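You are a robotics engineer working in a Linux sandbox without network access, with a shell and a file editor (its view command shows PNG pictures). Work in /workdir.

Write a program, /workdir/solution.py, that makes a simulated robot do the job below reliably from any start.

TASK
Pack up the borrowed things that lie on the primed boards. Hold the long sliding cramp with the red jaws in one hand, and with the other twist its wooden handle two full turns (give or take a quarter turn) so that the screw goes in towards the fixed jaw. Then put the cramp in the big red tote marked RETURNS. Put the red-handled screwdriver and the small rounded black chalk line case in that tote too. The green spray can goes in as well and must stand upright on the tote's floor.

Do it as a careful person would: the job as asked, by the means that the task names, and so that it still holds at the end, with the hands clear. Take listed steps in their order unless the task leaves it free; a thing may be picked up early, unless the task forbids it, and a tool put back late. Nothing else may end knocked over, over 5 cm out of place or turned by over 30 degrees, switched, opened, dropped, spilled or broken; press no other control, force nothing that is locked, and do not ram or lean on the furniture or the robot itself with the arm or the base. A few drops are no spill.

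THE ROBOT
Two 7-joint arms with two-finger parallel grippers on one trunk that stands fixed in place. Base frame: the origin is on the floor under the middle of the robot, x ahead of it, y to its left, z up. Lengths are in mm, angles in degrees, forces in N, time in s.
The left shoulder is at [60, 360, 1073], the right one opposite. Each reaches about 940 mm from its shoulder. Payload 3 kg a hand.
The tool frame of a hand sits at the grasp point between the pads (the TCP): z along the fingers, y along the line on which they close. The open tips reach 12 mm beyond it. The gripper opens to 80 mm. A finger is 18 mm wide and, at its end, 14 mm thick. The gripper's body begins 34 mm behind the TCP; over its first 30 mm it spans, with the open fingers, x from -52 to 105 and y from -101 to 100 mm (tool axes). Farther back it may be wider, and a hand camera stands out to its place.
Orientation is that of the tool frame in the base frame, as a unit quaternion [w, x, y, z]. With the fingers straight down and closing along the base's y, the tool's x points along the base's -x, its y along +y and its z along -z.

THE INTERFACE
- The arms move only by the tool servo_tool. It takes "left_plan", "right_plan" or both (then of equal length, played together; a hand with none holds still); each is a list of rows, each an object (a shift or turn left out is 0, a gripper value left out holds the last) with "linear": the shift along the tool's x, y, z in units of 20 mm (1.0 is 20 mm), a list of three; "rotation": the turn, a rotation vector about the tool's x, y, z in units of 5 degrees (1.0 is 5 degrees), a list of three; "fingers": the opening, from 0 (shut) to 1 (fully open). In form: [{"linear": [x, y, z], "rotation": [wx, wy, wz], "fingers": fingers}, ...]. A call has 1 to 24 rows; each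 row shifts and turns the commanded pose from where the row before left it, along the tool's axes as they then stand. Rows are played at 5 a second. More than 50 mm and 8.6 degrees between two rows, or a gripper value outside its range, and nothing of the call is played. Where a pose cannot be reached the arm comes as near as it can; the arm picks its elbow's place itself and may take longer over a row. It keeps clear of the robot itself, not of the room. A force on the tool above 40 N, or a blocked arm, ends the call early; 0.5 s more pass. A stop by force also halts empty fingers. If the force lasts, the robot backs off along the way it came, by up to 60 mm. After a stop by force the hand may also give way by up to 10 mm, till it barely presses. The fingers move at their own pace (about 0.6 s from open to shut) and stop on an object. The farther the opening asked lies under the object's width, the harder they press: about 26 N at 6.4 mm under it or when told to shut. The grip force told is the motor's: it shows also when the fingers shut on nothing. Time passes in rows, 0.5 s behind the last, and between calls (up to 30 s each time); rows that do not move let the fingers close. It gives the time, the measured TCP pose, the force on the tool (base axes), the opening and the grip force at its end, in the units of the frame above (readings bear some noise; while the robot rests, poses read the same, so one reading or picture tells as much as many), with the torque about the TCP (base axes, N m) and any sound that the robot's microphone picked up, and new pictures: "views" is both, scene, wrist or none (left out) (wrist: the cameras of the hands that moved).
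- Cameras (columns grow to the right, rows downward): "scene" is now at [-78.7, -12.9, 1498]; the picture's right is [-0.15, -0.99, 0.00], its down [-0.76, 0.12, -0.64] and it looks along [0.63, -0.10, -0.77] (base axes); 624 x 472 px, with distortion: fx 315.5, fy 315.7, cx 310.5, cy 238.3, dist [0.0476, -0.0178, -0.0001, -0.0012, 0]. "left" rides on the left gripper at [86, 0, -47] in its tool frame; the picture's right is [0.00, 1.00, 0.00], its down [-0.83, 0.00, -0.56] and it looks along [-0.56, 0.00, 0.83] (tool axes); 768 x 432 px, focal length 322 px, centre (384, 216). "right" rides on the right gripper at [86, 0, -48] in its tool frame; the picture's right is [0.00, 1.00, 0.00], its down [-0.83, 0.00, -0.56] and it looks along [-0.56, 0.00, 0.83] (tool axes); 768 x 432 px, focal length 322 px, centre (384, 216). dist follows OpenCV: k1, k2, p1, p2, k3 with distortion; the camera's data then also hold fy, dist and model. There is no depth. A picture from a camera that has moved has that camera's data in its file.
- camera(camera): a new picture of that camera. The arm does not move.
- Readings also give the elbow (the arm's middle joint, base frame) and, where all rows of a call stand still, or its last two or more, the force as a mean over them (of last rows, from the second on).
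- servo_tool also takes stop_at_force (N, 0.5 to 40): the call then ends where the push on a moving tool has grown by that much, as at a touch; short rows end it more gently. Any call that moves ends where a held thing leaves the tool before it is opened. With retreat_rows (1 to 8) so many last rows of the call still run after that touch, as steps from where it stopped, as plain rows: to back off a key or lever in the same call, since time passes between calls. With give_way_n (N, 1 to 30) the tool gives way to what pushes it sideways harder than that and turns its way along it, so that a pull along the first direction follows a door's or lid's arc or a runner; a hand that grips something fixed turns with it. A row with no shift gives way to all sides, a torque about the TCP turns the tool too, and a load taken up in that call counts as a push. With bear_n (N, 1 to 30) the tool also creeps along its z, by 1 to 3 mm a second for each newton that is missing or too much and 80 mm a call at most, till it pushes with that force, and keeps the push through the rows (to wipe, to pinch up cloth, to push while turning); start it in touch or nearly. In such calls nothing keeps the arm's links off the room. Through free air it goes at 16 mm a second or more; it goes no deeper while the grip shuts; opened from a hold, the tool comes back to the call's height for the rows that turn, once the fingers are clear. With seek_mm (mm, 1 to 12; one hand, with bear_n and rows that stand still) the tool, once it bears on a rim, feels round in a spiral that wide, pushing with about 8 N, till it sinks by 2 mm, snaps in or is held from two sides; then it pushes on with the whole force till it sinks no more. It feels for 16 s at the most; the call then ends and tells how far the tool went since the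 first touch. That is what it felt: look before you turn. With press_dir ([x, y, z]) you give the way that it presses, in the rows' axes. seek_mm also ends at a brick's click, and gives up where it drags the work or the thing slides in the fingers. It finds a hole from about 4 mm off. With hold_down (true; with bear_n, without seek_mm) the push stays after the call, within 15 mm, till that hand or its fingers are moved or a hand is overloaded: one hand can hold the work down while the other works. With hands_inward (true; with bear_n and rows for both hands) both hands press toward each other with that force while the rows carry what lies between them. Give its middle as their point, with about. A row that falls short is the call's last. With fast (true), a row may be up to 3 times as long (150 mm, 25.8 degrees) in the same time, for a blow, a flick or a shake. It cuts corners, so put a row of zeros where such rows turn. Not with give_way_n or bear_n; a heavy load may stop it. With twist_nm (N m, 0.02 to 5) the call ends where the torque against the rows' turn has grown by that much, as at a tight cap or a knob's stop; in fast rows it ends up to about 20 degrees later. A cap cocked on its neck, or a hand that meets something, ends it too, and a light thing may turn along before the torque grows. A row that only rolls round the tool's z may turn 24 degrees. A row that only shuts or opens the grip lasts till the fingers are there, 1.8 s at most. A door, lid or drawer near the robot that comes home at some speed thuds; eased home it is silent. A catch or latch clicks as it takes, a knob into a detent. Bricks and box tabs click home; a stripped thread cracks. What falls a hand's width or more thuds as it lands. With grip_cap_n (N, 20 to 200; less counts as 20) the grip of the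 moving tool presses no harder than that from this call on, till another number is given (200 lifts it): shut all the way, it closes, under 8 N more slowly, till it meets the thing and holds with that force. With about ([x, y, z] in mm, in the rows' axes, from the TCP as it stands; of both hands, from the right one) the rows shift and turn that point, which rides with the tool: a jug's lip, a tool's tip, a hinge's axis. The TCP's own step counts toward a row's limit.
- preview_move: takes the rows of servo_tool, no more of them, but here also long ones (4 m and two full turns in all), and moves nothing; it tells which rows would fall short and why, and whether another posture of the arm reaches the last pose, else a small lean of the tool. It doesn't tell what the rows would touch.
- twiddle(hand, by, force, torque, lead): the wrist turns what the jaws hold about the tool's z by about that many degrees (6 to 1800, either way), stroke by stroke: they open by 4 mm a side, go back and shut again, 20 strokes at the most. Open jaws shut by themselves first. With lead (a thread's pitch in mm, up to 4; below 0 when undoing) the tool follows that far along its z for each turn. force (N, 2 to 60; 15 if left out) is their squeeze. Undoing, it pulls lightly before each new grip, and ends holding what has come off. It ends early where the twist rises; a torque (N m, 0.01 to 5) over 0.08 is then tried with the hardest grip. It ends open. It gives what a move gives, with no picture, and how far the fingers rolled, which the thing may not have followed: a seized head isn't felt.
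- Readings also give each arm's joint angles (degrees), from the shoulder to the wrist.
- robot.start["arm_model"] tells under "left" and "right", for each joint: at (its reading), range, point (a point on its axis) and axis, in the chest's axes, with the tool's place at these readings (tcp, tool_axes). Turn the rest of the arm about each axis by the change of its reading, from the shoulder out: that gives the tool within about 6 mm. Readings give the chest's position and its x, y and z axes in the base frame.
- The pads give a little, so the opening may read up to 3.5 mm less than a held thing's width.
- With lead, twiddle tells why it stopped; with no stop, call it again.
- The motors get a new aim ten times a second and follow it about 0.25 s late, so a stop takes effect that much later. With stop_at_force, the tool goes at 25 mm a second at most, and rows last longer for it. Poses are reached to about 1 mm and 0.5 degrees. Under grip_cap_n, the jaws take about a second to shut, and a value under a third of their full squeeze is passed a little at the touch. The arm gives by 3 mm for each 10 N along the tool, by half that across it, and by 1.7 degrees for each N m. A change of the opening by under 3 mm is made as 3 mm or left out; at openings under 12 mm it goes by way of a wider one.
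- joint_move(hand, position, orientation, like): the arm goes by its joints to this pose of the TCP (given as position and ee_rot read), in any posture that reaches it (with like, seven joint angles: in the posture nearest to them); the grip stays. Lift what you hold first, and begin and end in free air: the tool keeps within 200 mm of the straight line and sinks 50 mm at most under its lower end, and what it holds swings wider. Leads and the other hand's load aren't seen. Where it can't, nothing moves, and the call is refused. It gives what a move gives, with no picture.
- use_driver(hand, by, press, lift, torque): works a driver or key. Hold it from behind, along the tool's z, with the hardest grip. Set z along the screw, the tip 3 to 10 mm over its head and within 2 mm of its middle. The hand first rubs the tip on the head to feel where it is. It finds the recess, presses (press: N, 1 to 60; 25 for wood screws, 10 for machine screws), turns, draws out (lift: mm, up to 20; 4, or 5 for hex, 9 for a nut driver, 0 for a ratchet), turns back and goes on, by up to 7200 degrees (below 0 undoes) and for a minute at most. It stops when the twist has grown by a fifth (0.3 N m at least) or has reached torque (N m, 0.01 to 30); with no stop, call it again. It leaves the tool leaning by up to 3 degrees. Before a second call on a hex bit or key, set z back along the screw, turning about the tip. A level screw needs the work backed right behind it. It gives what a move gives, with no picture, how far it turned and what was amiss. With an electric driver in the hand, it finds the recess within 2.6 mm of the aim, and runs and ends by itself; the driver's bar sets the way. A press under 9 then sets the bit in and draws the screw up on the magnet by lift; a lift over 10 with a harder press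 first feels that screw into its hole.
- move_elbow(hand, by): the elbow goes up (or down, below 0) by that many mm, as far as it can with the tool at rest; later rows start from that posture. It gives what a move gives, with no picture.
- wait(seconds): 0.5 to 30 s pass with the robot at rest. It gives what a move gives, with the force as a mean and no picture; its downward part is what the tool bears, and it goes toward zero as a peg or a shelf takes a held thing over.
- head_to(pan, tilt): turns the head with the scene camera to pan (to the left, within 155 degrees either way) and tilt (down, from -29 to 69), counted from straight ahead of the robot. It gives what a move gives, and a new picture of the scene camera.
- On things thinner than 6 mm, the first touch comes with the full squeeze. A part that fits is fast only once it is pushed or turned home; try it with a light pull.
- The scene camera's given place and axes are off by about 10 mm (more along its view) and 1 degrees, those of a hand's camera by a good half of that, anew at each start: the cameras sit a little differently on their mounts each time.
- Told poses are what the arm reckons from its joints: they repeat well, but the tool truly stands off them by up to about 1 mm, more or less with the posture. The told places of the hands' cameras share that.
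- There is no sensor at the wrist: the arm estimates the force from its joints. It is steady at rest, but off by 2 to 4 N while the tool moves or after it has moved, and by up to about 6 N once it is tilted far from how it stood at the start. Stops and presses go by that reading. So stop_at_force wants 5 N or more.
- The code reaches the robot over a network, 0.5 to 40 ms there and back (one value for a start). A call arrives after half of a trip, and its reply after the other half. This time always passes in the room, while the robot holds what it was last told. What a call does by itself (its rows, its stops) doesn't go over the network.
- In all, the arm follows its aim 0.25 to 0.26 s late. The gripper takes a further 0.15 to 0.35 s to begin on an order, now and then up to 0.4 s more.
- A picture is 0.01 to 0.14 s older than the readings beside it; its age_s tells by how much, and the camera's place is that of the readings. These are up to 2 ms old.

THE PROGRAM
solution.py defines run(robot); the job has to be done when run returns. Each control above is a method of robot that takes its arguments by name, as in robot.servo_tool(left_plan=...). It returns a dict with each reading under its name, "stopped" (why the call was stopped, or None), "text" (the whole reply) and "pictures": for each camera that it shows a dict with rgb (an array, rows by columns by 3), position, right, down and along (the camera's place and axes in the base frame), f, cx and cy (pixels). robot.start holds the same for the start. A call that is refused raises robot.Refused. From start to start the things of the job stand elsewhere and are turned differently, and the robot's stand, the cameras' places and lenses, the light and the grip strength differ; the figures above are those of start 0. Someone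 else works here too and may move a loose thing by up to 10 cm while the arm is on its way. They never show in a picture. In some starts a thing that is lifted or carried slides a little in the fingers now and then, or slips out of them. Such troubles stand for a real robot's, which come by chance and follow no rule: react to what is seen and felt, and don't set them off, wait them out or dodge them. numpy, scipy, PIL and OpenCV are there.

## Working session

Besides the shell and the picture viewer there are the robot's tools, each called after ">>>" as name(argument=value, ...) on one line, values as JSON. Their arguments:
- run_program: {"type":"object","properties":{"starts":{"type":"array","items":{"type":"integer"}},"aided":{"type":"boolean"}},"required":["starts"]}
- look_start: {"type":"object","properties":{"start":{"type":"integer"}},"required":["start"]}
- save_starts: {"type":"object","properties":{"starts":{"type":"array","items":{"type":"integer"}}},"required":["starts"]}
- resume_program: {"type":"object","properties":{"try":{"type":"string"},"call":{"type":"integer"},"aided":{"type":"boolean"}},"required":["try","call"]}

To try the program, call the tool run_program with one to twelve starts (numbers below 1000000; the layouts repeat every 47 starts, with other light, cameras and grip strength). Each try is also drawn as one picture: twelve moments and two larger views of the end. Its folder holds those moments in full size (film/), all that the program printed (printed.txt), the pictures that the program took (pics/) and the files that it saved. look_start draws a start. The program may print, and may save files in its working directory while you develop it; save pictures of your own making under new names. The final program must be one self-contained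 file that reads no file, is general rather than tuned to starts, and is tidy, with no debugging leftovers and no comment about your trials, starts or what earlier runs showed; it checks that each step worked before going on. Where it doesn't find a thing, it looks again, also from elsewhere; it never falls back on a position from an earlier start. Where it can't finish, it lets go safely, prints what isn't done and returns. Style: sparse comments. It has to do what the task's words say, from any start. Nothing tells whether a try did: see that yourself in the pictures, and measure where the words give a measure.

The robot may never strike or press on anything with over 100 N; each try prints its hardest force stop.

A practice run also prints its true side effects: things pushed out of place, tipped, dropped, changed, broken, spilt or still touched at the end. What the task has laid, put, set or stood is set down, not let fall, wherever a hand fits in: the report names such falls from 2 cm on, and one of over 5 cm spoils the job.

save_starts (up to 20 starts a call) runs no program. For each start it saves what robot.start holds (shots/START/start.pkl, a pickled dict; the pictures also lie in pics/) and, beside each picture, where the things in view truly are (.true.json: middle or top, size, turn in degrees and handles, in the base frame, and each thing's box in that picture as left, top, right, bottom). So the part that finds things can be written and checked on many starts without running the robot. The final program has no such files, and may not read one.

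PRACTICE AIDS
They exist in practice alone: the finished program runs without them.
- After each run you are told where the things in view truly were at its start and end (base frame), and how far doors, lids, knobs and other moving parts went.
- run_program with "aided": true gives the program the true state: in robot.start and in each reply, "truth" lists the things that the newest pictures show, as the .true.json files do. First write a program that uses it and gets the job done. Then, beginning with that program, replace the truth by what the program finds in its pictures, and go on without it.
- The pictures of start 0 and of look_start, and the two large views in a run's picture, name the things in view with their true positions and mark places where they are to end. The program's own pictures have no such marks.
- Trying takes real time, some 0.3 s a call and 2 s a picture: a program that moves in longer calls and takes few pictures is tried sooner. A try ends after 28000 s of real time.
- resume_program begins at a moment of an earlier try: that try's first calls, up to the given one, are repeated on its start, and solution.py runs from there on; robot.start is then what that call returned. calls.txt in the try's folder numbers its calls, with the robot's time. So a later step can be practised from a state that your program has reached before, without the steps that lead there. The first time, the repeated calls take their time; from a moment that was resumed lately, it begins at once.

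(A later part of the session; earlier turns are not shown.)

```bash
cd /workdir; cat src/d_arm* src/e_plan*
```

```text
# ---------------------------------------------------------------- the arms

PALM = np.array([[0, y, -55, 21] for y in range(-81, 82, 18)]
                + [[0, y, -84, 27] for y in (-76, -38, 0, 38, 76)]
                + [[90, 0, -60, 23], [60, 0, -78, 12], [-34, 0, -58, 21], [0, -65, -130, 27], [0, 65, -130, 27]]
                + [[0, 0, z, 48] for z in range(-135, -256, -30)], float)
# Back along the forearm from the wrist, aside, radius.
FOREARM = np.array([[0, 0, 58], [0, 40, 58], [0, 82, 56], [45, 95, 42], [80, 90, 38], [115, 82, 39],
                    [150, 68, 44], [185, 45, 54], [225, 5, 64], [280, 0, 66], [330, 0, 62]], float)


def finger_balls(opening):
    return np.array([[0, side * (opening / 2 + out), z, radius] for side in (-1, 1)
                     for out, z, radius in ((6, 3, 9), (8, -10, 10), (13, -24, 13))], float)


class Arm:
    """Kinematics of one arm, for stacks of joint angles."""

    def __init__(self, start, hand):
        model = start['arm_model'][hand]
        chest = frame(start['chest axes'], start['chest position'])
        self.zero = np.array(model['at'])
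        self.low, self.high = np.array(model['range'], float).T
        self.low[[3, 5]] = 24, 20  # neither past full stretch nor folded onto the forearm
        self.points = carried(chest, np.array(model['point']))
        self.axes = np.array(model['axis']) @ chest[:3, :3].T
        self.axes /= norm(self.axes, axis=1, keepdims=True)
        self.skews = np.array([np.cross(np.eye(3), axis) for axis in self.axes])
        self.tool = chest @ frame(model['tool_axes'], model['tcp'])
        self.tool[:3, :3] = Rotation.from_matrix(self.tool[:3, :3]).as_matrix()
        self.shoulder = self.points[0]
        self.side = self.axes[0, 2]
        self.parked = np.array([-25.0, -35, 0, 115, 0, 80, -25])

    def fk(self, q):
        """Tool poses, and a point on each joint's axis with that axis."""
        angle = np.radians(np.reshape(q, (-1, 7)) - self.zero)[..., None, None]
        turns = np.eye(3) + np.sin(angle) * self.skews + (1 - np.cos(angle)) * (self.skews @ self.skews)
        pose = np.tile(np.eye(4), (len(angle), 1, 1))
        points, axes = np.empty((2, len(angle), 7, 3))
        for i in range(7):
            points[:, i] = pose[:, :3, :3] @ self.points[i] + pose[:, :3, 3]
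            axes[:, i] = pose[:, :3, :3] @ self.axes[i]
            pose[:, :3, :3] = pose[:, :3, :3] @ turns[:, i]
            pose[:, :3, 3] = points[:, i] - pose[:, :3, :3] @ self.points[i]
        return pose @ self.tool, points, axes

    def ik(self, goal, q, steps, relax=False):
        """Least joint motion from q to the goals, as the servo makes it; relax also shuns the limits."""
        for step in range(steps + 1):
            tool, points, axes = self.fk(q)
            miss = goal[:, :3, 3] - tool[:, :3, 3]
            askew = rotation_of(goal[:, :3, :3] @ tool[:, :3, :3].swapaxes(1, 2))
            if step == steps:
                return q, norm(miss, axis=1) + 3 * norm(askew, axis=1)
            error = np.hstack([miss / 300, np.radians(askew)])
            columns = np.concatenate([np.cross(axes, tool[:, None, :3, 3] - points) / 300, axes], 2)
            rows = columns.swapaxes(1, 2)
            ease = np.zeros_like(q)
            if relax and step < steps - 6:
                ease = -0.3 * ((2 * q - self.high - self.low) / (self.high - self.low)) ** 7
                ease[:, 3] = 0
                error -= (rows @ ease[..., None])[..., 0]
            pull = np.linalg.solve(rows @ columns + 5e-4 * np.eye(6), error[..., None])
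            change = ease + (columns @ pull)[..., 0]
            change /= np.maximum(1, np.abs(change).max(1, keepdims=True) / 0.4)
            q = np.clip(q + np.degrees(change), self.low, self.high)

    def seeds(self, goal):
        """Five postures for each goal, with the elbow in different places."""
        offset = goal[:, :3, 3] - self.shoulder
        bearing = self.side * np.degrees(np.arctan2(offset[:, 1], offset[:, 0]))
        stretch = norm(offset, axis=1)[:, None]
        swivel = np.array([0, -35, 35, -70, 70]) + rng.uniform(-15, 15, (len(goal), 1))
        q = np.zeros((len(goal), 5, 7))
        q[..., 0], q[..., 2] = bearing[:, None] - 0.7 * swivel, swivel
        q[..., 1] = np.interp(stretch, (400, 900), (10, 60))
        q[..., 3] = np.interp(stretch, (400, 900), (135, 60))
        q[..., 4], q[..., 5] = -0.5 * swivel, 110
        q = q.reshape(-1, 7)
        tool, _, axes = self.fk(q)
        left = inv(tool) @ np.repeat(goal, 5, 0)
        roll = np.degrees(np.arctan2(left[:, 1, 0] - left[:, 0, 1], left[:, 0, 0] + left[:, 1, 1]))
        roll *= np.sign((axes[:, 6] * tool[:, :3, 2]).sum(1))
        middle = (self.low[6] + self.high[6]) / 2
        q[:, 6] = (roll - middle + 180) % 360 - 180 + middle
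        return np.clip(q, self.low, self.high)

    def in_reach(self, goal):
        shoulder = carried(inv(goal), self.shoulder[None])[..., 0, :]
        return np.hypot(shoulder[..., 2] + 207, np.hypot(shoulder[..., 0], shoulder[..., 1]) - 88) < 719

    def balls(self, q, at_tool):
        """Balls that cover the arm, followed by the given ones that ride on the tool."""
        tool, points, axes = self.fk(q)
        elbow, wrist = points[:, 3:4], points[:, 4:5]
        back = axes[:, 4:5] * np.sign((axes[:, 4:5] * (elbow - wrist)).sum(2, keepdims=True))
        centres = np.concatenate([
            wrist + FOREARM[:, :1] * back + self.side * FOREARM[:, 1:2] * axes[:, 5:6],
            (wrist + carried(tool, -207 * Z[None])) / 2,
            elbow + [[-45], [45]] * axes[:, 3:4],
            self.shoulder + 0.75 * (points[:, 2:3] - self.shoulder)], 1)
        radii = np.broadcast_to(np.r_[FOREARM[:, 2], 56, 66, 66, 70][:, None], centres.shape[:2] + (1,))
        links = np.concatenate([centres, radii], 2)
        balls = np.concatenate([links, carried_balls(tool, at_tool)], 1)
        return balls.reshape(np.shape(q)[:-1] + balls.shape[1:])


class Rig:
    """The robot's controls, in terms of poses."""

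    def __init__(self, robot):
        self.robot, self.state = robot, dict(robot.start)
        self.arms = {hand: Arm(robot.start, hand) for hand in HANDS}

    def call(self, control, **arguments):
        try:
            self.state.update(getattr(self.robot, control)(**arguments))
        except self.robot.Refused as refusal:
            raise Setback(f'{control} was refused: {refusal}') from None
        return self.state['stopped']

    def tool(self, hand):
        axes = Rotation.from_quat(np.roll(self.state[f'{hand}_ee_rot'], -1)).as_matrix().T
        return frame(axes, self.state[f'{hand}_position'])

    def joints(self, hand):
        return np.array(self.state[f'{hand}_joint angles'])

    def width(self, hand):
        return self.state[f'{hand}_width']

    def force(self, hand):
        return np.array(self.state[f'{hand}_contact_force'])

    def play(self, hand, rows, **options):
        for first in range(0, len(rows), 24):
            stopped = self.call('servo_tool', **{f'{hand}_plan': rows[first:first + 24]}, **options)
            if stopped:
                return stopped
        return None

    def grip(self, hand, opening):
        if opening and abs(opening - self.width(hand)) <= 2:
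            return None
        return self.play(hand, [{'fingers': min(opening / 80, 1.0)}])

    def line(self, hand, *goals, step=30.0, angle=7.6, opening=None, **options):
        """Straight through the goals; returns why it stopped short, if it did."""
        rows, pose = [], self.tool(hand)
        for goal in goals:
            move = inv(pose) @ goal
            vector, offset = rotation_of(move), move[:3, 3]
            count = int(max(norm(offset) / step, norm(vector) / angle)) + 1
            for k in range(count):
                linear = offset @ spin(vector * k / count)[:3, :3] / count
                rows.append({'linear': (linear / 20).tolist(), 'rotation': (vector / count / 5).tolist()})
            pose = goal
        if opening is not None:
            rows[0]['fingers'] = opening / 80
        return self.play(hand, rows, **options)

    def swing(self, hand, q):
        """By the joints to this posture or, if that is refused, by the servo along the same way."""
        tools = self.arms[hand].fk(np.linspace(self.joints(hand), q, 9)[1:])[0]
        orientation = np.roll(Rotation.from_matrix(tools[-1, :3, :3]).as_quat(), 1)
        try:
            return self.call('joint_move', hand=hand, position=tools[-1, :3, 3].tolist(),
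                             orientation=orientation.tolist(), like=q.tolist())
        except Setback:
            return self.line(hand, *tools)


# ---------------------------------------------------------------- planning

Grip = namedtuple('Grip', 'thing pose width')  # pose: the tool in the thing's frame
Plan = namedtuple('Plan', 'merit grip path q')
TRUNK = (shift(-120, 0, 1100), (90, 110, 600))
NOTHING = np.empty((0, 4))
STROKE = 90
MARGIN = 4  # the least clearance of a plan
APART = (0, 0, 0, 10)  # and what the arms keep from each other on top of it


def best(plans):
    return max(filter(None, plans), key=lambda plan: plan.merit, default=None)


def best_hand(plans):
    return max(filter(plans.get, HANDS), key=lambda hand: plans[hand].merit, default=None)


def opening_for(width):
    return min(width + 32, 80)


def load_of(grip):
    return carried_balls(inv(grip.pose), grip.thing.balls) if grip else NOTHING


class Space:
    """One arm among what it has to keep clear of."""

    def __init__(self, arm, boxes, balls):
        self.arm, self.boxes, self.balls = arm, boxes + [TRUNK], balls

    def beside(self, arm, q):
        """The same, with the other arm in these postures as well."""
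        return Space(self.arm, self.boxes[:-1], np.vstack([self.balls, *(arm.balls(q, PALM) + APART)]))

    def gap(self, balls):
        return np.minimum(box_gap(balls, self.boxes), ball_gap(balls, self.balls))

    def clearance(self, q, tip, low=False):
        """tip holds the balls of fingers and load; with low, these may touch the boards."""
        balls = self.arm.balls(q, np.vstack([PALM, tip]))
        raised = balls[..., :-len(tip), :] if low else balls
        own = ball_gap(*np.split(balls[..., len(FOREARM) + 1:, :], [3], -2))
        return np.minimum(np.minimum(self.gap(balls), own), (raised[..., 2] - raised[..., 3]).min(-1) - BOARD)

    def trace(self, paths, anchor, tip):
        """For each tool path, the best joint path and its merit, which is -inf where there is none."""
        arm, length = self.arm, paths.shape[1]
        goals = np.repeat(paths, 5, 0)
        q, miss = np.zeros((len(goals), length, 7)), np.zeros((len(goals), length))
        q[:, anchor], miss[:, anchor] = arm.ik(goals[:, anchor], arm.seeds(paths[:, anchor]), 26, True)
        for i in [*range(anchor + 1, length), *range(anchor - 1, -1, -1)]:
            q[:, i], miss[:, i] = arm.ik(goals[:, i], q[:, i - np.sign(i - anchor)], 5)
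        slack = np.minimum(q - arm.low, arm.high - q).min((1, 2))
        sound = (miss.max(1) < 1.5) & (slack > 4) & (np.abs(np.diff(q, axis=1)).max((1, 2), initial=0) < 45)
        room = np.full(len(q), -1.0)
        if sound.any():
            room[sound] = self.clearance(q[sound], tip, low=True).min(1)
        strain = np.abs(q[:, anchor, [2, 4]]).sum(1) / 400
        merit = np.where(room > MARGIN, np.sqrt(room.clip(0, 20) / 20) + np.sqrt(slack.clip(0, 25) / 25) - strain, -np.inf)
        chosen = 5 * np.arange(len(paths)) + merit.reshape(-1, 5).argmax(1)
        return q[chosen], merit[chosen]

    def choose(self, paths, anchor, tip, bonus=0.0, grip=None):
        """The best of the paths as a plan, or None."""
        keep = self.arm.in_reach(paths).all(1)
        if not keep.any():
            return None
        q, merit = self.trace(paths[keep], anchor, tip)
        merit += np.broadcast_to(bonus, keep.shape)[keep]
        i = merit.argmax()
        return Plan(merit[i], grip, paths[keep][i], q[i]) if np.isfinite(merit[i]) else None

    def route(self, start, goal, tip, laden):
        """Postures that lead from start to goal through free air."""
        ends = np.array([start, goal])
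        near = self.clearance(ends, tip)
        share = np.linspace(0, 1, 25)
        wanted = np.minimum(40, np.minimum(near[0] - 1 + 150 * share, near[1] - 1 + 150 * share[::-1]))
        weights = np.array([np.interp(share, np.linspace(0, 1, 4), corner) for corner in np.eye(4)]).T
        straight = np.linspace(start, goal, 4)
        spread = np.array([1, 1.2, 1, 1, 0.7, 0.7, 0.5]) * np.array([0, 1, 1, 0])[:, None]
        tries = straight[None]
        for size in (30, 25, 15, 10, 0):
            q = weights @ tries
            short = (wanted - self.clearance(q, tip)).clip(0).max(1)
            cost = norm(np.diff(tries, axis=1), axis=2).sum(1) + 10 * short
            if laden:
                up = self.arm.fk(q)[0][:, 2, :3].reshape(len(q), -1, 3)
                sway = norm(up - np.linspace(up[0, 0], up[0, -1], len(share)), axis=2).max(1)
                cost += 500 * (sway - 0.3).clip(0)
            i = cost.argmin()
            if short[i] < 3 and len(tries) == 1:
                return ends[1:]
            if not size:
                break
            noise = rng.normal(size=(70, 4, 7)) * 0.6 + rng.normal(size=(70, 1, 7))
            noise *= spread * size * rng.uniform(0.2, 1, (70, 1, 1))
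            noise[0] = 0
            tries = tries[i] + noise
            tries[:, 1:3] = tries[:, 1:3].clip(self.arm.low + 6, self.arm.high - 6)
        if self.clearance(q[i], tip).min() < min(8, near.min() - 3):
            raise Setback('there is no free way for the arm')
        return tries[i, 1:]


def grips_on(thing, pose, sites):
    """All ways to take the thing at that pose, each with its cost."""
    grips, points = [], carried(pose, thing.points)
    for point, closing, width, tilts, cost in sites:
        ground, point = thing.ground(point), carried(pose, np.array([point], float))[0]
        near = np.vstack([point, points[norm((points - point)[:, :2], axis=1) < 40]])
        closing = pose[:3, :3] @ closing
        yaw = np.degrees(np.arctan2(-closing[0], closing[1]))
        for tilt, flip in zip(*grid(sorted({*tilts, *np.negative(tilts)}), (0, 180))):
            tool = shift(*point) @ turn(Z, yaw + flip) @ turn(Y, tilt) @ DOWN
            sine, cosine = abs(tool[2, 0]), abs(tool[2, 2])
            off_board = (ground + 1 + 12 * cosine + 9 * sine - point[2]) / max(cosine, 0.5)
            off_palm = ((point - near) @ tool[:3, 2]).max() - 31
            grip = Grip(thing, inv(pose) @ tool @ shift(z=-max(off_board, off_palm, 0)), width)
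            if ball_gap(carried_balls(grip.pose, PALM), thing.balls) > 3:
                grips.append((grip, cost + (tilt / 80) ** 2))
    return grips


def pick_paths(tool, sunk=0):
    """In along the fingers, then straight up; the grasp is the fourth pose."""
    heights = [sunk, 0, 0, 0, 35, 75 + sunk / 2, 120 + sunk]
    return shift(z=heights) @ tool[..., None, :, :] @ shift(z=[-90, -55, -25, 0, 0, 0, 0])


def pick_plans(space, thing, pose=None, sites=None):
    pose = thing.pose if pose is None else pose
    options = [(grip, cost) for grip, cost in grips_on(thing, pose, sites or thing.sites())
               if space.arm.in_reach(pose @ grip.pose)]
    plans = []
    for width in {grip.width for grip, _ in options}:
        alike = [option for option in options if option[0].width == width]
        paths = pick_paths(pose @ np.array([grip.pose for grip, _ in alike]), thing.sunk)
        q, merit = space.trace(paths, 3, finger_balls(opening_for(width)))
        plans += [Plan(merit[i] - cost, grip, paths[i], q[i])
                  for i, (grip, cost) in enumerate(alike) if np.isfinite(merit[i])]
    return sorted(plans, key=lambda plan: -plan.merit)


def put_plan(space, others, picks, rests, rise, cost):
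    """The best pick together with a way straight down to a resting pose, as a pair of plans.

    others are the balls to keep off; rests are poses to start the search from; cost rates any pose near them.
    """
    thing = picks[0].grip.thing
    grips = np.array([pick.grip.pose for pick in picks])
    merits = np.array([pick.merit for pick in picks])
    fingers = finger_balls(max(pick.grip.width for pick in picks) + 14)
    used = rng.integers(len(picks), size=len(rests))
    found = []
    for size in (14, 7, 3, 0):
        tool = rests @ grips[used]
        keep = space.arm.in_reach(tool @ shift(z=3))
        rests, used, tool = rests[keep], used[keep], tool[keep]
        if not keep.any():
            break
        hand = carried_balls(tool, np.vstack([PALM, fingers]))
        load = carried_balls(rests, thing.balls)
        hand_room = box_gap(hand, space.boxes) - MARGIN
        load_room = np.minimum(box_gap(load, space.boxes), gap_from_above(load, others)) - MARGIN
        value = merits[used] - cost(rests) + np.minimum(hand_room, 25) / 25 + np.minimum(load_room, 30) / 30
        value += np.minimum(hand_room, load_room).clip(max=4) / 4
        order = np.argsort(-value)
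        kinds = np.c_[used, rests[:, :2, 3] // 80, rests[:, :2, 0] // 0.5]
        top = order[np.sort(np.unique(kinds[order], axis=0, return_index=True)[1])][:80]
        found += [(value[i], used[i], tool[i]) for i in top[:50] if size < 14 and min(hand_room[i], load_room[i]) > 0]
        again = np.repeat(top, 20)
        x, y, yaw = rng.normal(size=(3, len(again))) * size
        rests, used = shift(x, y) @ turned_on_the_spot(rests[again], 0.7 * yaw), used[again]
    if not found:
        return None
    value, used, tool = map(np.array, zip(*found))
    paths = shift(z=rise * np.array([1, 0.75, 0.5, 0.3, 0.12, 0])) @ tool[:, None]
    q, merit = space.trace(paths, 5, fingers)
    i = (merit + value).argmax()
    if np.isfinite(merit[i]):
        return picks[used[i]], Plan(merit[i] + value[i], picks[used[i]].grip, paths[i], q[i])
    return None


def cramp_rests(tote, cramp):
    """The cramp is too long to lie flat: its fixed jaw goes into a corner, then its end is lowered."""
    poses = []
    for pitch, gap, height in ((30, 22, 235), (30, 22, 120), (30, 22, 14), (30, 2, 6), (24, 2, 1),
                               (18, 2, 0), (14, 2, 0), (10, 2, 0)):
        tilted = turn(Z, 35.8) @ turn(Y, -pitch)
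        corner = carried(tilted, cramp.points).min(0)
        poses.append(shift(*(np.r_[gap - tote.INNER, tote.FLOOR + height] - corner)) @ tilted)
    return tote.pose @ turn(Z, [[0], [180]]) @ cramp.facing(poses)


def rake_plan(space, others, walls, picks, thing, cost):
    """The best pick of the screwdriver, with a sweep of its shaft that pushes the thing to a cheaper place."""
    driver = picks[0].grip.thing
    bearing, length, side = rng.uniform((60, 40, -1), (300, 170, 1), (900, 3)).T
    way = shift(*thing.pose[:2, 3], BOARD + driver.height + 6) @ turn(Z, bearing)
    rear = carried(inv(way) @ thing.pose, thing.points)[..., :1].min(1)
    pushed = np.outer(length, (0, 0, 0, 0.5, 1, 1, 1))
    poses = (way[:, None] @ shift(rear + pushed - (14, 14, 14, 0, 0, 10, 10), 0, (110, 50, 0, 0, 0, 0, 110))
             @ turn(Z, 90 * np.sign(side))[:, None] @ shift(-78))
    places = way[:, None] @ shift(pushed[:, 3:5]) @ inv(way)[:, None] @ thing.pose
    swept = np.concatenate([carried_balls(poses[:, 2:5], driver.balls).reshape(len(way), -1, 4),
                            carried_balls(places, thing.balls).reshape(len(way), -1, 4)], 1)
    free = np.minimum(gap_from_above(swept, others), box_gap(swept, walls)) > 12
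    bonus = -cost(places[free, 1]) - length[free] / 200
    plans = [(pick, space.choose(poses[free] @ pick.grip.pose, 2, finger_balls(25), bonus + pick.merit, pick.grip))
             for pick in picks]
    return max((pair for pair in plans if pair[1]), key=lambda pair: pair[1].merit, default=None)


def stand_plan(space, can):
    """Takes the fallen can by its cap, tips it up and draws back; the grasp is the fourth pose."""
    grips = [grip for grip, _ in grips_on(can, can.pose, [((0, 0, 72), can.across(), 56, (0, 20, 35, 50, 60), 0)])]
    if not grips:
        return None
    tools = can.standing_up() @ np.array([grip.pose for grip in grips])[:, None]
    paths = np.concatenate([pick_paths(tools[:, 0])[:, :3], tools, tools[:, -1:] @ shift(z=[-30, -70])], 1)
    plan = space.choose(paths, 6, finger_balls(80))
    return plan and plan._replace(grip=Grip(can, inv(can.pose) @ plan.path[3], 56))


def twist_paths(cramp_pose, middle):
    """In to the handle, one stroke, and out again."""
    angles = np.add.outer(middle, STROKE * np.array([0.5, 0.5, 0.5, 0.25, 0, -0.25, -0.5, -0.5, -0.5]))
    away = shift(z=[-90, -45, 0, 0, 0, 0, 0, -45, -90])
    return cramp_pose[..., None, :, :] @ shift(*Cramp.HANDLE) @ turn(X, angles + 180) @ away


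def twist_plan(holder, twister, grip):
    """Where one hand is to hold the cramp so that the other can work its handle."""
    x, y, z, yaw, roll, middle = rng.uniform((340, -60, 1010, 60, 15, 65), (480, 160, 1130, 130, 65, 115), (160, 6)).T
    poses = shift(x, y, z) @ turn(Z, yaw) @ grip.thing.facing(turn(X, -roll))
    held, held_merit = holder.trace((poses @ grip.pose)[:, None], 0, np.vstack([finger_balls(18), load_of(grip)]))
    top = np.argsort(-held_merit)[:60]
    q, merit = twister.trace(twist_paths(poses[top], middle[top]), 4, finger_balls(80))
    apart = ball_gap(twister.arm.balls(q, PALM), holder.arm.balls(held[top], PALM)).min(1)
    merit += held_merit[top] + np.where(apart > 15, np.minimum(apart, 60) / 50, -np.inf)
    merit += (x[top] - z[top]) / 300  # low and well over the boards
    i = merit.argmax()
    return Plan(merit[i], grip, poses[top[i]] @ grip.pose, held[top[i]]) if np.isfinite(merit[i]) else None
```

```bash
cd /workdir; sed -n 1,330p src/f_job.py
```

```text
# ---------------------------------------------------------------- the job

RAISE = 22
TWIST = 720
PATIENCE = 36  # with one thing, in steps; an impasse counts as several
CLEAR = 1080  # the height at which an empty hand is above everything on the boards
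IN_HAND = (3, 1, 4, 1.5, 3, 1)  # how far a held thing may have slid and turned


class Job:
    def __init__(self, robot):
        self.rig = Rig(robot)
        self.tote = Tote()
        self.items = self.cramp, self.driver, self.chalk, self.can = Cramp(), Screwdriver(), ChalkLine(), Can()
        self.eyes = Eyes(self.rig, [self.tote, *self.items])
        self.held = dict.fromkeys(HANDS)
        self.packed, self.places = [], []
        self.task, self.patience = self.cramp, dict.fromkeys(self.items, PATIENCE)
        self.turned, self.raisings, self.relays = 0.0, 0, 0
        self.in_doubt = True

    # -- moving about

    def follow_hands(self):
        for hand, grip in self.held.items():
            if grip:
                grip.thing.pose = self.rig.tool(hand) @ inv(grip.pose)

    def space(self, hand, *skip, other='now'):
        """other tells where to reckon with the other arm: 'now', 'parked' or None."""
        self.follow_hands()
        own = self.held[hand] and self.held[hand].thing
        boxes = [box for thing in self.eyes.things
                 if thing.pose is not None and thing not in (*skip, own) for box in thing.boxes()]
        if self.in_doubt:
            boxes.append((shift(750, 0, BOARD), (400, 900, 210)))  # whatever may stand on the boards
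        balls = [[*(arm.shoulder - drop * Z), 95] for arm in self.rig.arms.values() for drop in (0, 110, 220)]
        if other:
            arm = self.rig.arms[OTHER[hand]]
            q = arm.parked if other == 'parked' else self.rig.joints(OTHER[hand])
            balls += list(arm.balls(q, np.vstack([PALM, finger_balls(self.rig.width(OTHER[hand]))])) + APART)
        return Space(self.rig.arms[hand], boxes, np.array(balls))

    def tip(self, hand):
        return np.vstack([finger_balls(self.rig.width(hand)), load_of(self.held[hand])])

    def travel(self, hand, goal):
        q = self.rig.joints(hand)
        if np.abs(goal - q).max() < 1:
            return
        for stop in self.space(hand).route(q, goal, self.tip(hand), bool(self.held[hand])):
            count = int((np.abs(stop - q) / (50, 40, 50, 50, 70, 70, 120)).max()) + 1
            for posture in np.linspace(q, stop, count + 1)[1:]:
                stopped = self.rig.swing(hand, posture)
                self.check_hold(hand)
                if stopped:
                    raise Setback(f'the {hand} arm was stopped on its way')
            q = stop

    def park(self, hand):
        parked = self.rig.arms[hand].parked
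        if not self.held[hand] and np.abs(self.rig.joints(hand) - parked).max() > 12:
            self.travel(hand, parked)

    def rise(self):
        for hand in HANDS:
            tool = self.rig.tool(hand)
            if not self.held[hand] and tool[2, 3] < CLEAR - 5:
                self.rig.line(hand, shift(z=CLEAR - tool[2, 3]) @ tool, step=5, stop_at_force=15)

    def check_hold(self, hand):
        rig, grip = self.rig, self.held[hand]
        if grip and rig.state['stopped']:
            rig.grip(hand, 0)
        if grip and rig.width(hand) < grip.width - 10:
            self.follow_hands()
            self.held[hand], grip.thing.pose = None, grip.thing.seated()
            raise Setback(f'the {grip.thing.name} slipped out of the fingers')

    # -- looking

    def lying(self):
        """The tote and the things that are neither in it nor in a hand."""
        away = self.packed + [grip.thing for grip in self.held.values() if grip]
        return [thing for thing in self.eyes.things if thing not in away]

    def look_at(self, hand, target, distance, rolls):
        """Brings a hand's camera to where it sees the target from about that distance; gives its view, if any."""
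        lean, bearing, roll = grid((0, 15, 30), range(0, 360, 30), rolls)
        tools = (shift(*target) @ turn(Z, bearing) @ turn(Y, -lean) @ turn(Z, roll - bearing) @ turn(Y, 27)
                 @ DOWN @ shift(-86, 0, 47) @ shift(*(-distance * turn(Y, -27)[:3, 2])))
        plan = self.space(hand).choose(tools[:, None], 0, self.tip(hand), -lean / 40)
        if not plan:
            return []
        self.travel(hand, plan.q[0])
        self.rig.grip(hand, 80)
        return [self.eyes.view(hand)]

    def look_round(self, target):
        views = []
        for hand in HANDS:
            if self.held[hand]:
                views.append(self.eyes.view(hand))
            else:
                self.park(OTHER[hand])
                for rolls in ((-80, -60), (80, 60)):
                    views += self.look_at(hand, target, 500, rolls)
        self.park('left')
        return views + [self.eyes.view('scene')]

    def survey(self):
        """Finds what lies about, looking from further places for as long as something is missing."""
        eyes, tote, things = self.eyes, self.tote, self.lying()
        before, again = tote.pose, tote.pose is not None
        self.rise()
        views = [] if again else [eyes.view(name) for name in eyes.cameras]
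        poses = [pose for thing in things for pose in ([thing.pose] if again else eyes.guesses(thing, views)[:1])]
        middle = np.mean([pose[:2, 3] for pose in poses if pose is not None] or [(600, 0)], 0)
        for offset in ((0, 40), (150, 200), (-200, 150), (0, -250)):
            views += self.look_round((*(middle + offset), BOARD))
            eyes.locate(things, views, again)
            if tote.pose is None:
                tote.pose = before
            if all(thing.pose is not None for thing in (tote, *self.todo())):
                break
        if tote.pose is None:
            raise Impasse('the tote is not to be seen')
        for thing in self.packed:
            thing.pose = max(tote.pose @ turn(Z, [0, 180]) @ inv(before), key=np.trace) @ thing.pose
        for thing in things[1:]:
            if thing.pose is not None and not self.note_if_packed(thing) and abs(thing.ground((0, 0)) - BOARD) < 4:
                self.places.append(thing.pose[:2, 3])
        self.in_doubt = False

    def note_if_packed(self, thing):
        inside = self.tote.holds(thing)
        thing.sunk = 130 * inside
        if inside and (thing is not self.can or thing.upright()):
            self.packed.append(thing)
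        return inside

    def observe(self, hand):
        """Makes sure that nothing has been moved; gives the views of the hand and the head."""
        self.follow_hands()
        views = [self.eyes.view(name) for name in (hand, 'scene')]
        for thing in self.lying():
            if thing.pose is not None and self.eyes.has_moved(thing, views):
                raise Setback(f'the {thing.name} is no longer where it was')
        return views

    def refit_grip(self, hand, views):
        """Finds how the load sits in the hand by now."""
        self.follow_hands()
        grip = self.held[hand]
        seen = self.eyes.follow(grip.thing, views, IN_HAND, (0, 12, 24, 36))
        self.held[hand] = grip._replace(pose=inv(grip.thing.pose) @ self.rig.tool(hand))
        return seen

    # -- taking and setting down

    def approach(self, hand, grip):
        """Looks at the thing twice more on the way in; gives the pose in which to grip it."""
        rig, thing = self.rig, grip.thing
        seen = self.eyes.follow(thing, self.observe(hand)[:1])
        if seen:
            path = pick_paths(thing.pose @ grip.pose)
            rig.line(hand, *path[:2], step=10, opening=opening_for(grip.width), stop_at_force=8)
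        if not seen or not self.eyes.follow(thing, [self.eyes.view(hand)]):
            raise Setback(f'the {thing.name} is not where it was expected')
        path = pick_paths(thing.pose @ grip.pose)
        if rig.line(hand, *path[1:3], step=10, stop_at_force=8) or rig.line(hand, path[3], step=3, stop_at_force=6):
            rig.line(hand, rig.tool(hand) @ shift(z=-1))
        return path[3]

    def close_on(self, hand, plan):
        rig, grip, thing = self.rig, plan.grip, plan.grip.thing
        self.travel(hand, plan.q[0])
        rig.grip(hand, 80)
        goal = self.approach(hand, grip)

        def arrived():
            return norm(rig.tool(hand)[:3, 3] - goal[:3, 3]) < 11

        if arrived() and rig.grip(hand, 0):
            rig.line(hand, rig.tool(hand) @ shift(z=-1.5))
            rig.grip(hand, 0)
        if not arrived() or not -6 < rig.width(hand) - grip.width < 8:
            rig.grip(hand, opening_for(grip.width))
            rig.line(hand, goal @ shift(z=-90))
            raise Setback(f'the fingers did not get hold of the {thing.name}')
        self.held[hand] = grip._replace(pose=inv(thing.pose) @ rig.tool(hand))

    def lift(self, hand):
        tool = self.rig.tool(hand)
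        for height, step in ((35, 8), (120 + self.held[hand].thing.sunk, 20)):
            self.rig.line(hand, shift(z=height) @ tool, step=step)
            self.check_hold(hand)

    def open_hand(self, hand, opening):
        self.follow_hands()
        self.held[hand] = None
        self.rig.grip(hand, opening)

    def release(self, hand, clear):
        """Opens a little, rises straight up by that much and sees where the thing has come to rest."""
        grip, tool = self.held[hand], self.rig.tool(hand)
        self.open_hand(hand, grip.width + 14)
        self.rig.line(hand, shift(z=30) @ tool, step=8)
        self.rig.line(hand, shift(z=clear) @ tool)
        seen = self.eyes.follow(grip.thing, [self.eyes.view(hand)], grip.thing.tumbled)
        if grip.thing is self.can and not seen:
            self.in_doubt = True
        else:
            self.note_if_packed(grip.thing)

    def carry(self, hand, plan):
        """Brings the load over its place; gives the way down, corrected by what is seen there."""
        before = self.tote.pose
        self.travel(hand, plan.q[0])
        views = self.observe(hand)
        self.eyes.follow(self.tote, views[:1])
        self.refit_grip(hand, views)
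        return self.tote.pose @ inv(before) @ plan.path @ inv(plan.grip.pose) @ self.held[hand].pose

    def put(self, hand, plan):
        """Lowers the load onto its place until it is felt to stand there."""
        rig, path = self.rig, self.carry(hand, plan)
        (rig.line(hand, path[0], shift(z=20) @ path[-1], step=5, stop_at_force=9)
         or rig.line(hand, shift(z=-14) @ path[-1], step=1.5, stop_at_force=6))
        self.check_hold(hand)
        thing, height = plan.grip.thing, rig.tool(hand)[2, 3]
        if height > path[-1, 2, 3] + 8:
            self.refit_grip(hand, [self.eyes.view(name) for name in (hand, 'scene')])
            if thing.pose[2, 3] > (plan.path[-1] @ inv(plan.grip.pose))[2, 3] + 12:
                rig.line(hand, path[0], step=15)
                self.check_hold(hand)
                raise Setback(f'the {thing.name} met something on its way down')
        self.release(hand, path[0, 2, 3] - height)

    def others(self, *but):
        return np.vstack([[(0, 0, 0, 0)], *(carried_balls(thing.pose, thing.balls) for thing in self.items
                                            if thing not in but and thing.pose is not None)])

    def plan_to_tote(self, space, picks):
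        thing, tote = picks[0].grip.thing, self.tote
        x, y, yaw = rng.uniform(-1, 1, (3, 4000))
        pitched = turn(Y, np.negative(thing.pitches))
        pitched = shift(z=tote.FLOOR - carried(pitched, thing.points)[..., 2].min(1)) @ pitched
        rests = tote.pose @ shift(x * 150, y * 130) @ turn(Z, 180 * yaw) @ rng.choice(pitched, len(x))

        def cost(poses):
            outside = (np.abs((inv(tote.pose) @ poses)[:, :2, 3]) > tote.INNER).any(1)
            return 100.0 * outside + 40 * poses[:, 2, 0] ** 2

        return put_plan(space, self.others(thing), picks, rests, 235, cost)

    def spots(self, count):
        """Spots on the boards, between those where things have lain."""
        places = np.array(self.places or [thing.pose[:2, 3] for thing in self.items if thing.pose is not None])
        spots = rng.dirichlet(np.full(len(places), 1.6 / len(places)), count) @ places
        return spots + 0.1 * (places.mean(0) - spots)

    def plan_to_board(self, space, picks, reserved=NOTHING, toward=None):
        """To a spot near the arm that serves the tote, pointing toward that heading if one is given."""
        thing, spots = picks[0].grip.thing, self.spots(1500)
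        rests = shift(*spots.T, BOARD) @ turn(Z, rng.uniform(0, 360, len(spots))) @ thing.stance()
        shoulder = min((arm.shoulder[:2] for arm in self.rig.arms.values()),
                       key=lambda place: norm(place - self.tote.pose[:2, 3]))

        def cost(poses):
            place = poses[:, :2, 3]
            askew = 0 if toward is None else 10 * (1 - poses[:, :3, 0] @ turn(Z, toward)[:3, 0])
            astray = norm(place[:, None] - spots[:300], axis=2).min(1)
            return (norm(place - shoulder, axis=1) - 620).clip(0) / 100 + (astray - 10).clip(0) / 5 + askew

        return put_plan(space, np.vstack([self.others(thing), reserved]), picks, rests, 110, cost)

    def plan_rake(self, thing, space, picks):
        spots = self.spots(300)

        def cost(poses):
            place = poses[:, :3, 3]
            stretch = np.min([norm(place - arm.shoulder, axis=1) for arm in self.rig.arms.values()], 0)
            return (stretch - 860).clip(0) / 25 + norm(place[:, None, :2] - spots, axis=2).min(1) / 50

        return rake_plan(space, self.others(thing, self.driver), self.tote.boxes(), picks, thing, cost)

    def take(self, thing, planner):
        """Takes the thing, unless a hand has it already, if the planner finds a way on; gives the hand and that way."""
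        hands, options = list(filter(self.held.get, HANDS)), []
        for hand in hands or HANDS:
            space = self.space(hand, thing, other='parked')
            picks = [Plan(0, self.held[hand], None, None)] if hands else pick_plans(space, thing)
            plans = picks and planner(space, picks)
            options += [(hand, *plans)] if plans else []
        if not options:
            return None
        hand, pick, onward = max(options, key=lambda option: option[2].merit)
        self.park(OTHER[hand])
        if not hands:
            self.close_on(hand, pick)
            self.lift(hand)
        return hand, onward

    def move(self, thing, *planners):
        """Sets the thing down by the first planner that finds a way."""
        for planner in planners:
            taken = self.take(thing, planner)
            if taken:
                return self.put(*taken)
        raise (Impasse if any(self.held.values()) else Blocked)(f'there is no way to move the {thing.name}')

    def out_of_reach(self, thing):
        return not any(pick_plans(self.space(hand, *self.items, other=None), thing) for hand in HANDS)

    def rake(self, thing):
        """Draws a thing nearer with the screwdriver's shaft, for which that may have to be laid out first."""
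        if self.driver.pose is None:
            raise Impasse(f'the {thing.name} is out of reach')
        if self.driver in self.packed:
            self.packed.remove(self.driver)
        taken = self.take(self.driver, partial(self.plan_rake, thing))
        if not taken:
            self.patience[thing] -= 5
            return self.move(self.driver, partial(self.plan_to_board, toward=10))
        rig, hand, path = self.rig, taken[0], self.carry(*taken)
        (rig.line(hand, *path[:3], step=5, stop_at_force=8)
         or rig.line(hand, *path[3:-1], step=5, stop_at_force=14))
        rig.line(hand, shift(z=110) @ rig.tool(hand), step=15)
```

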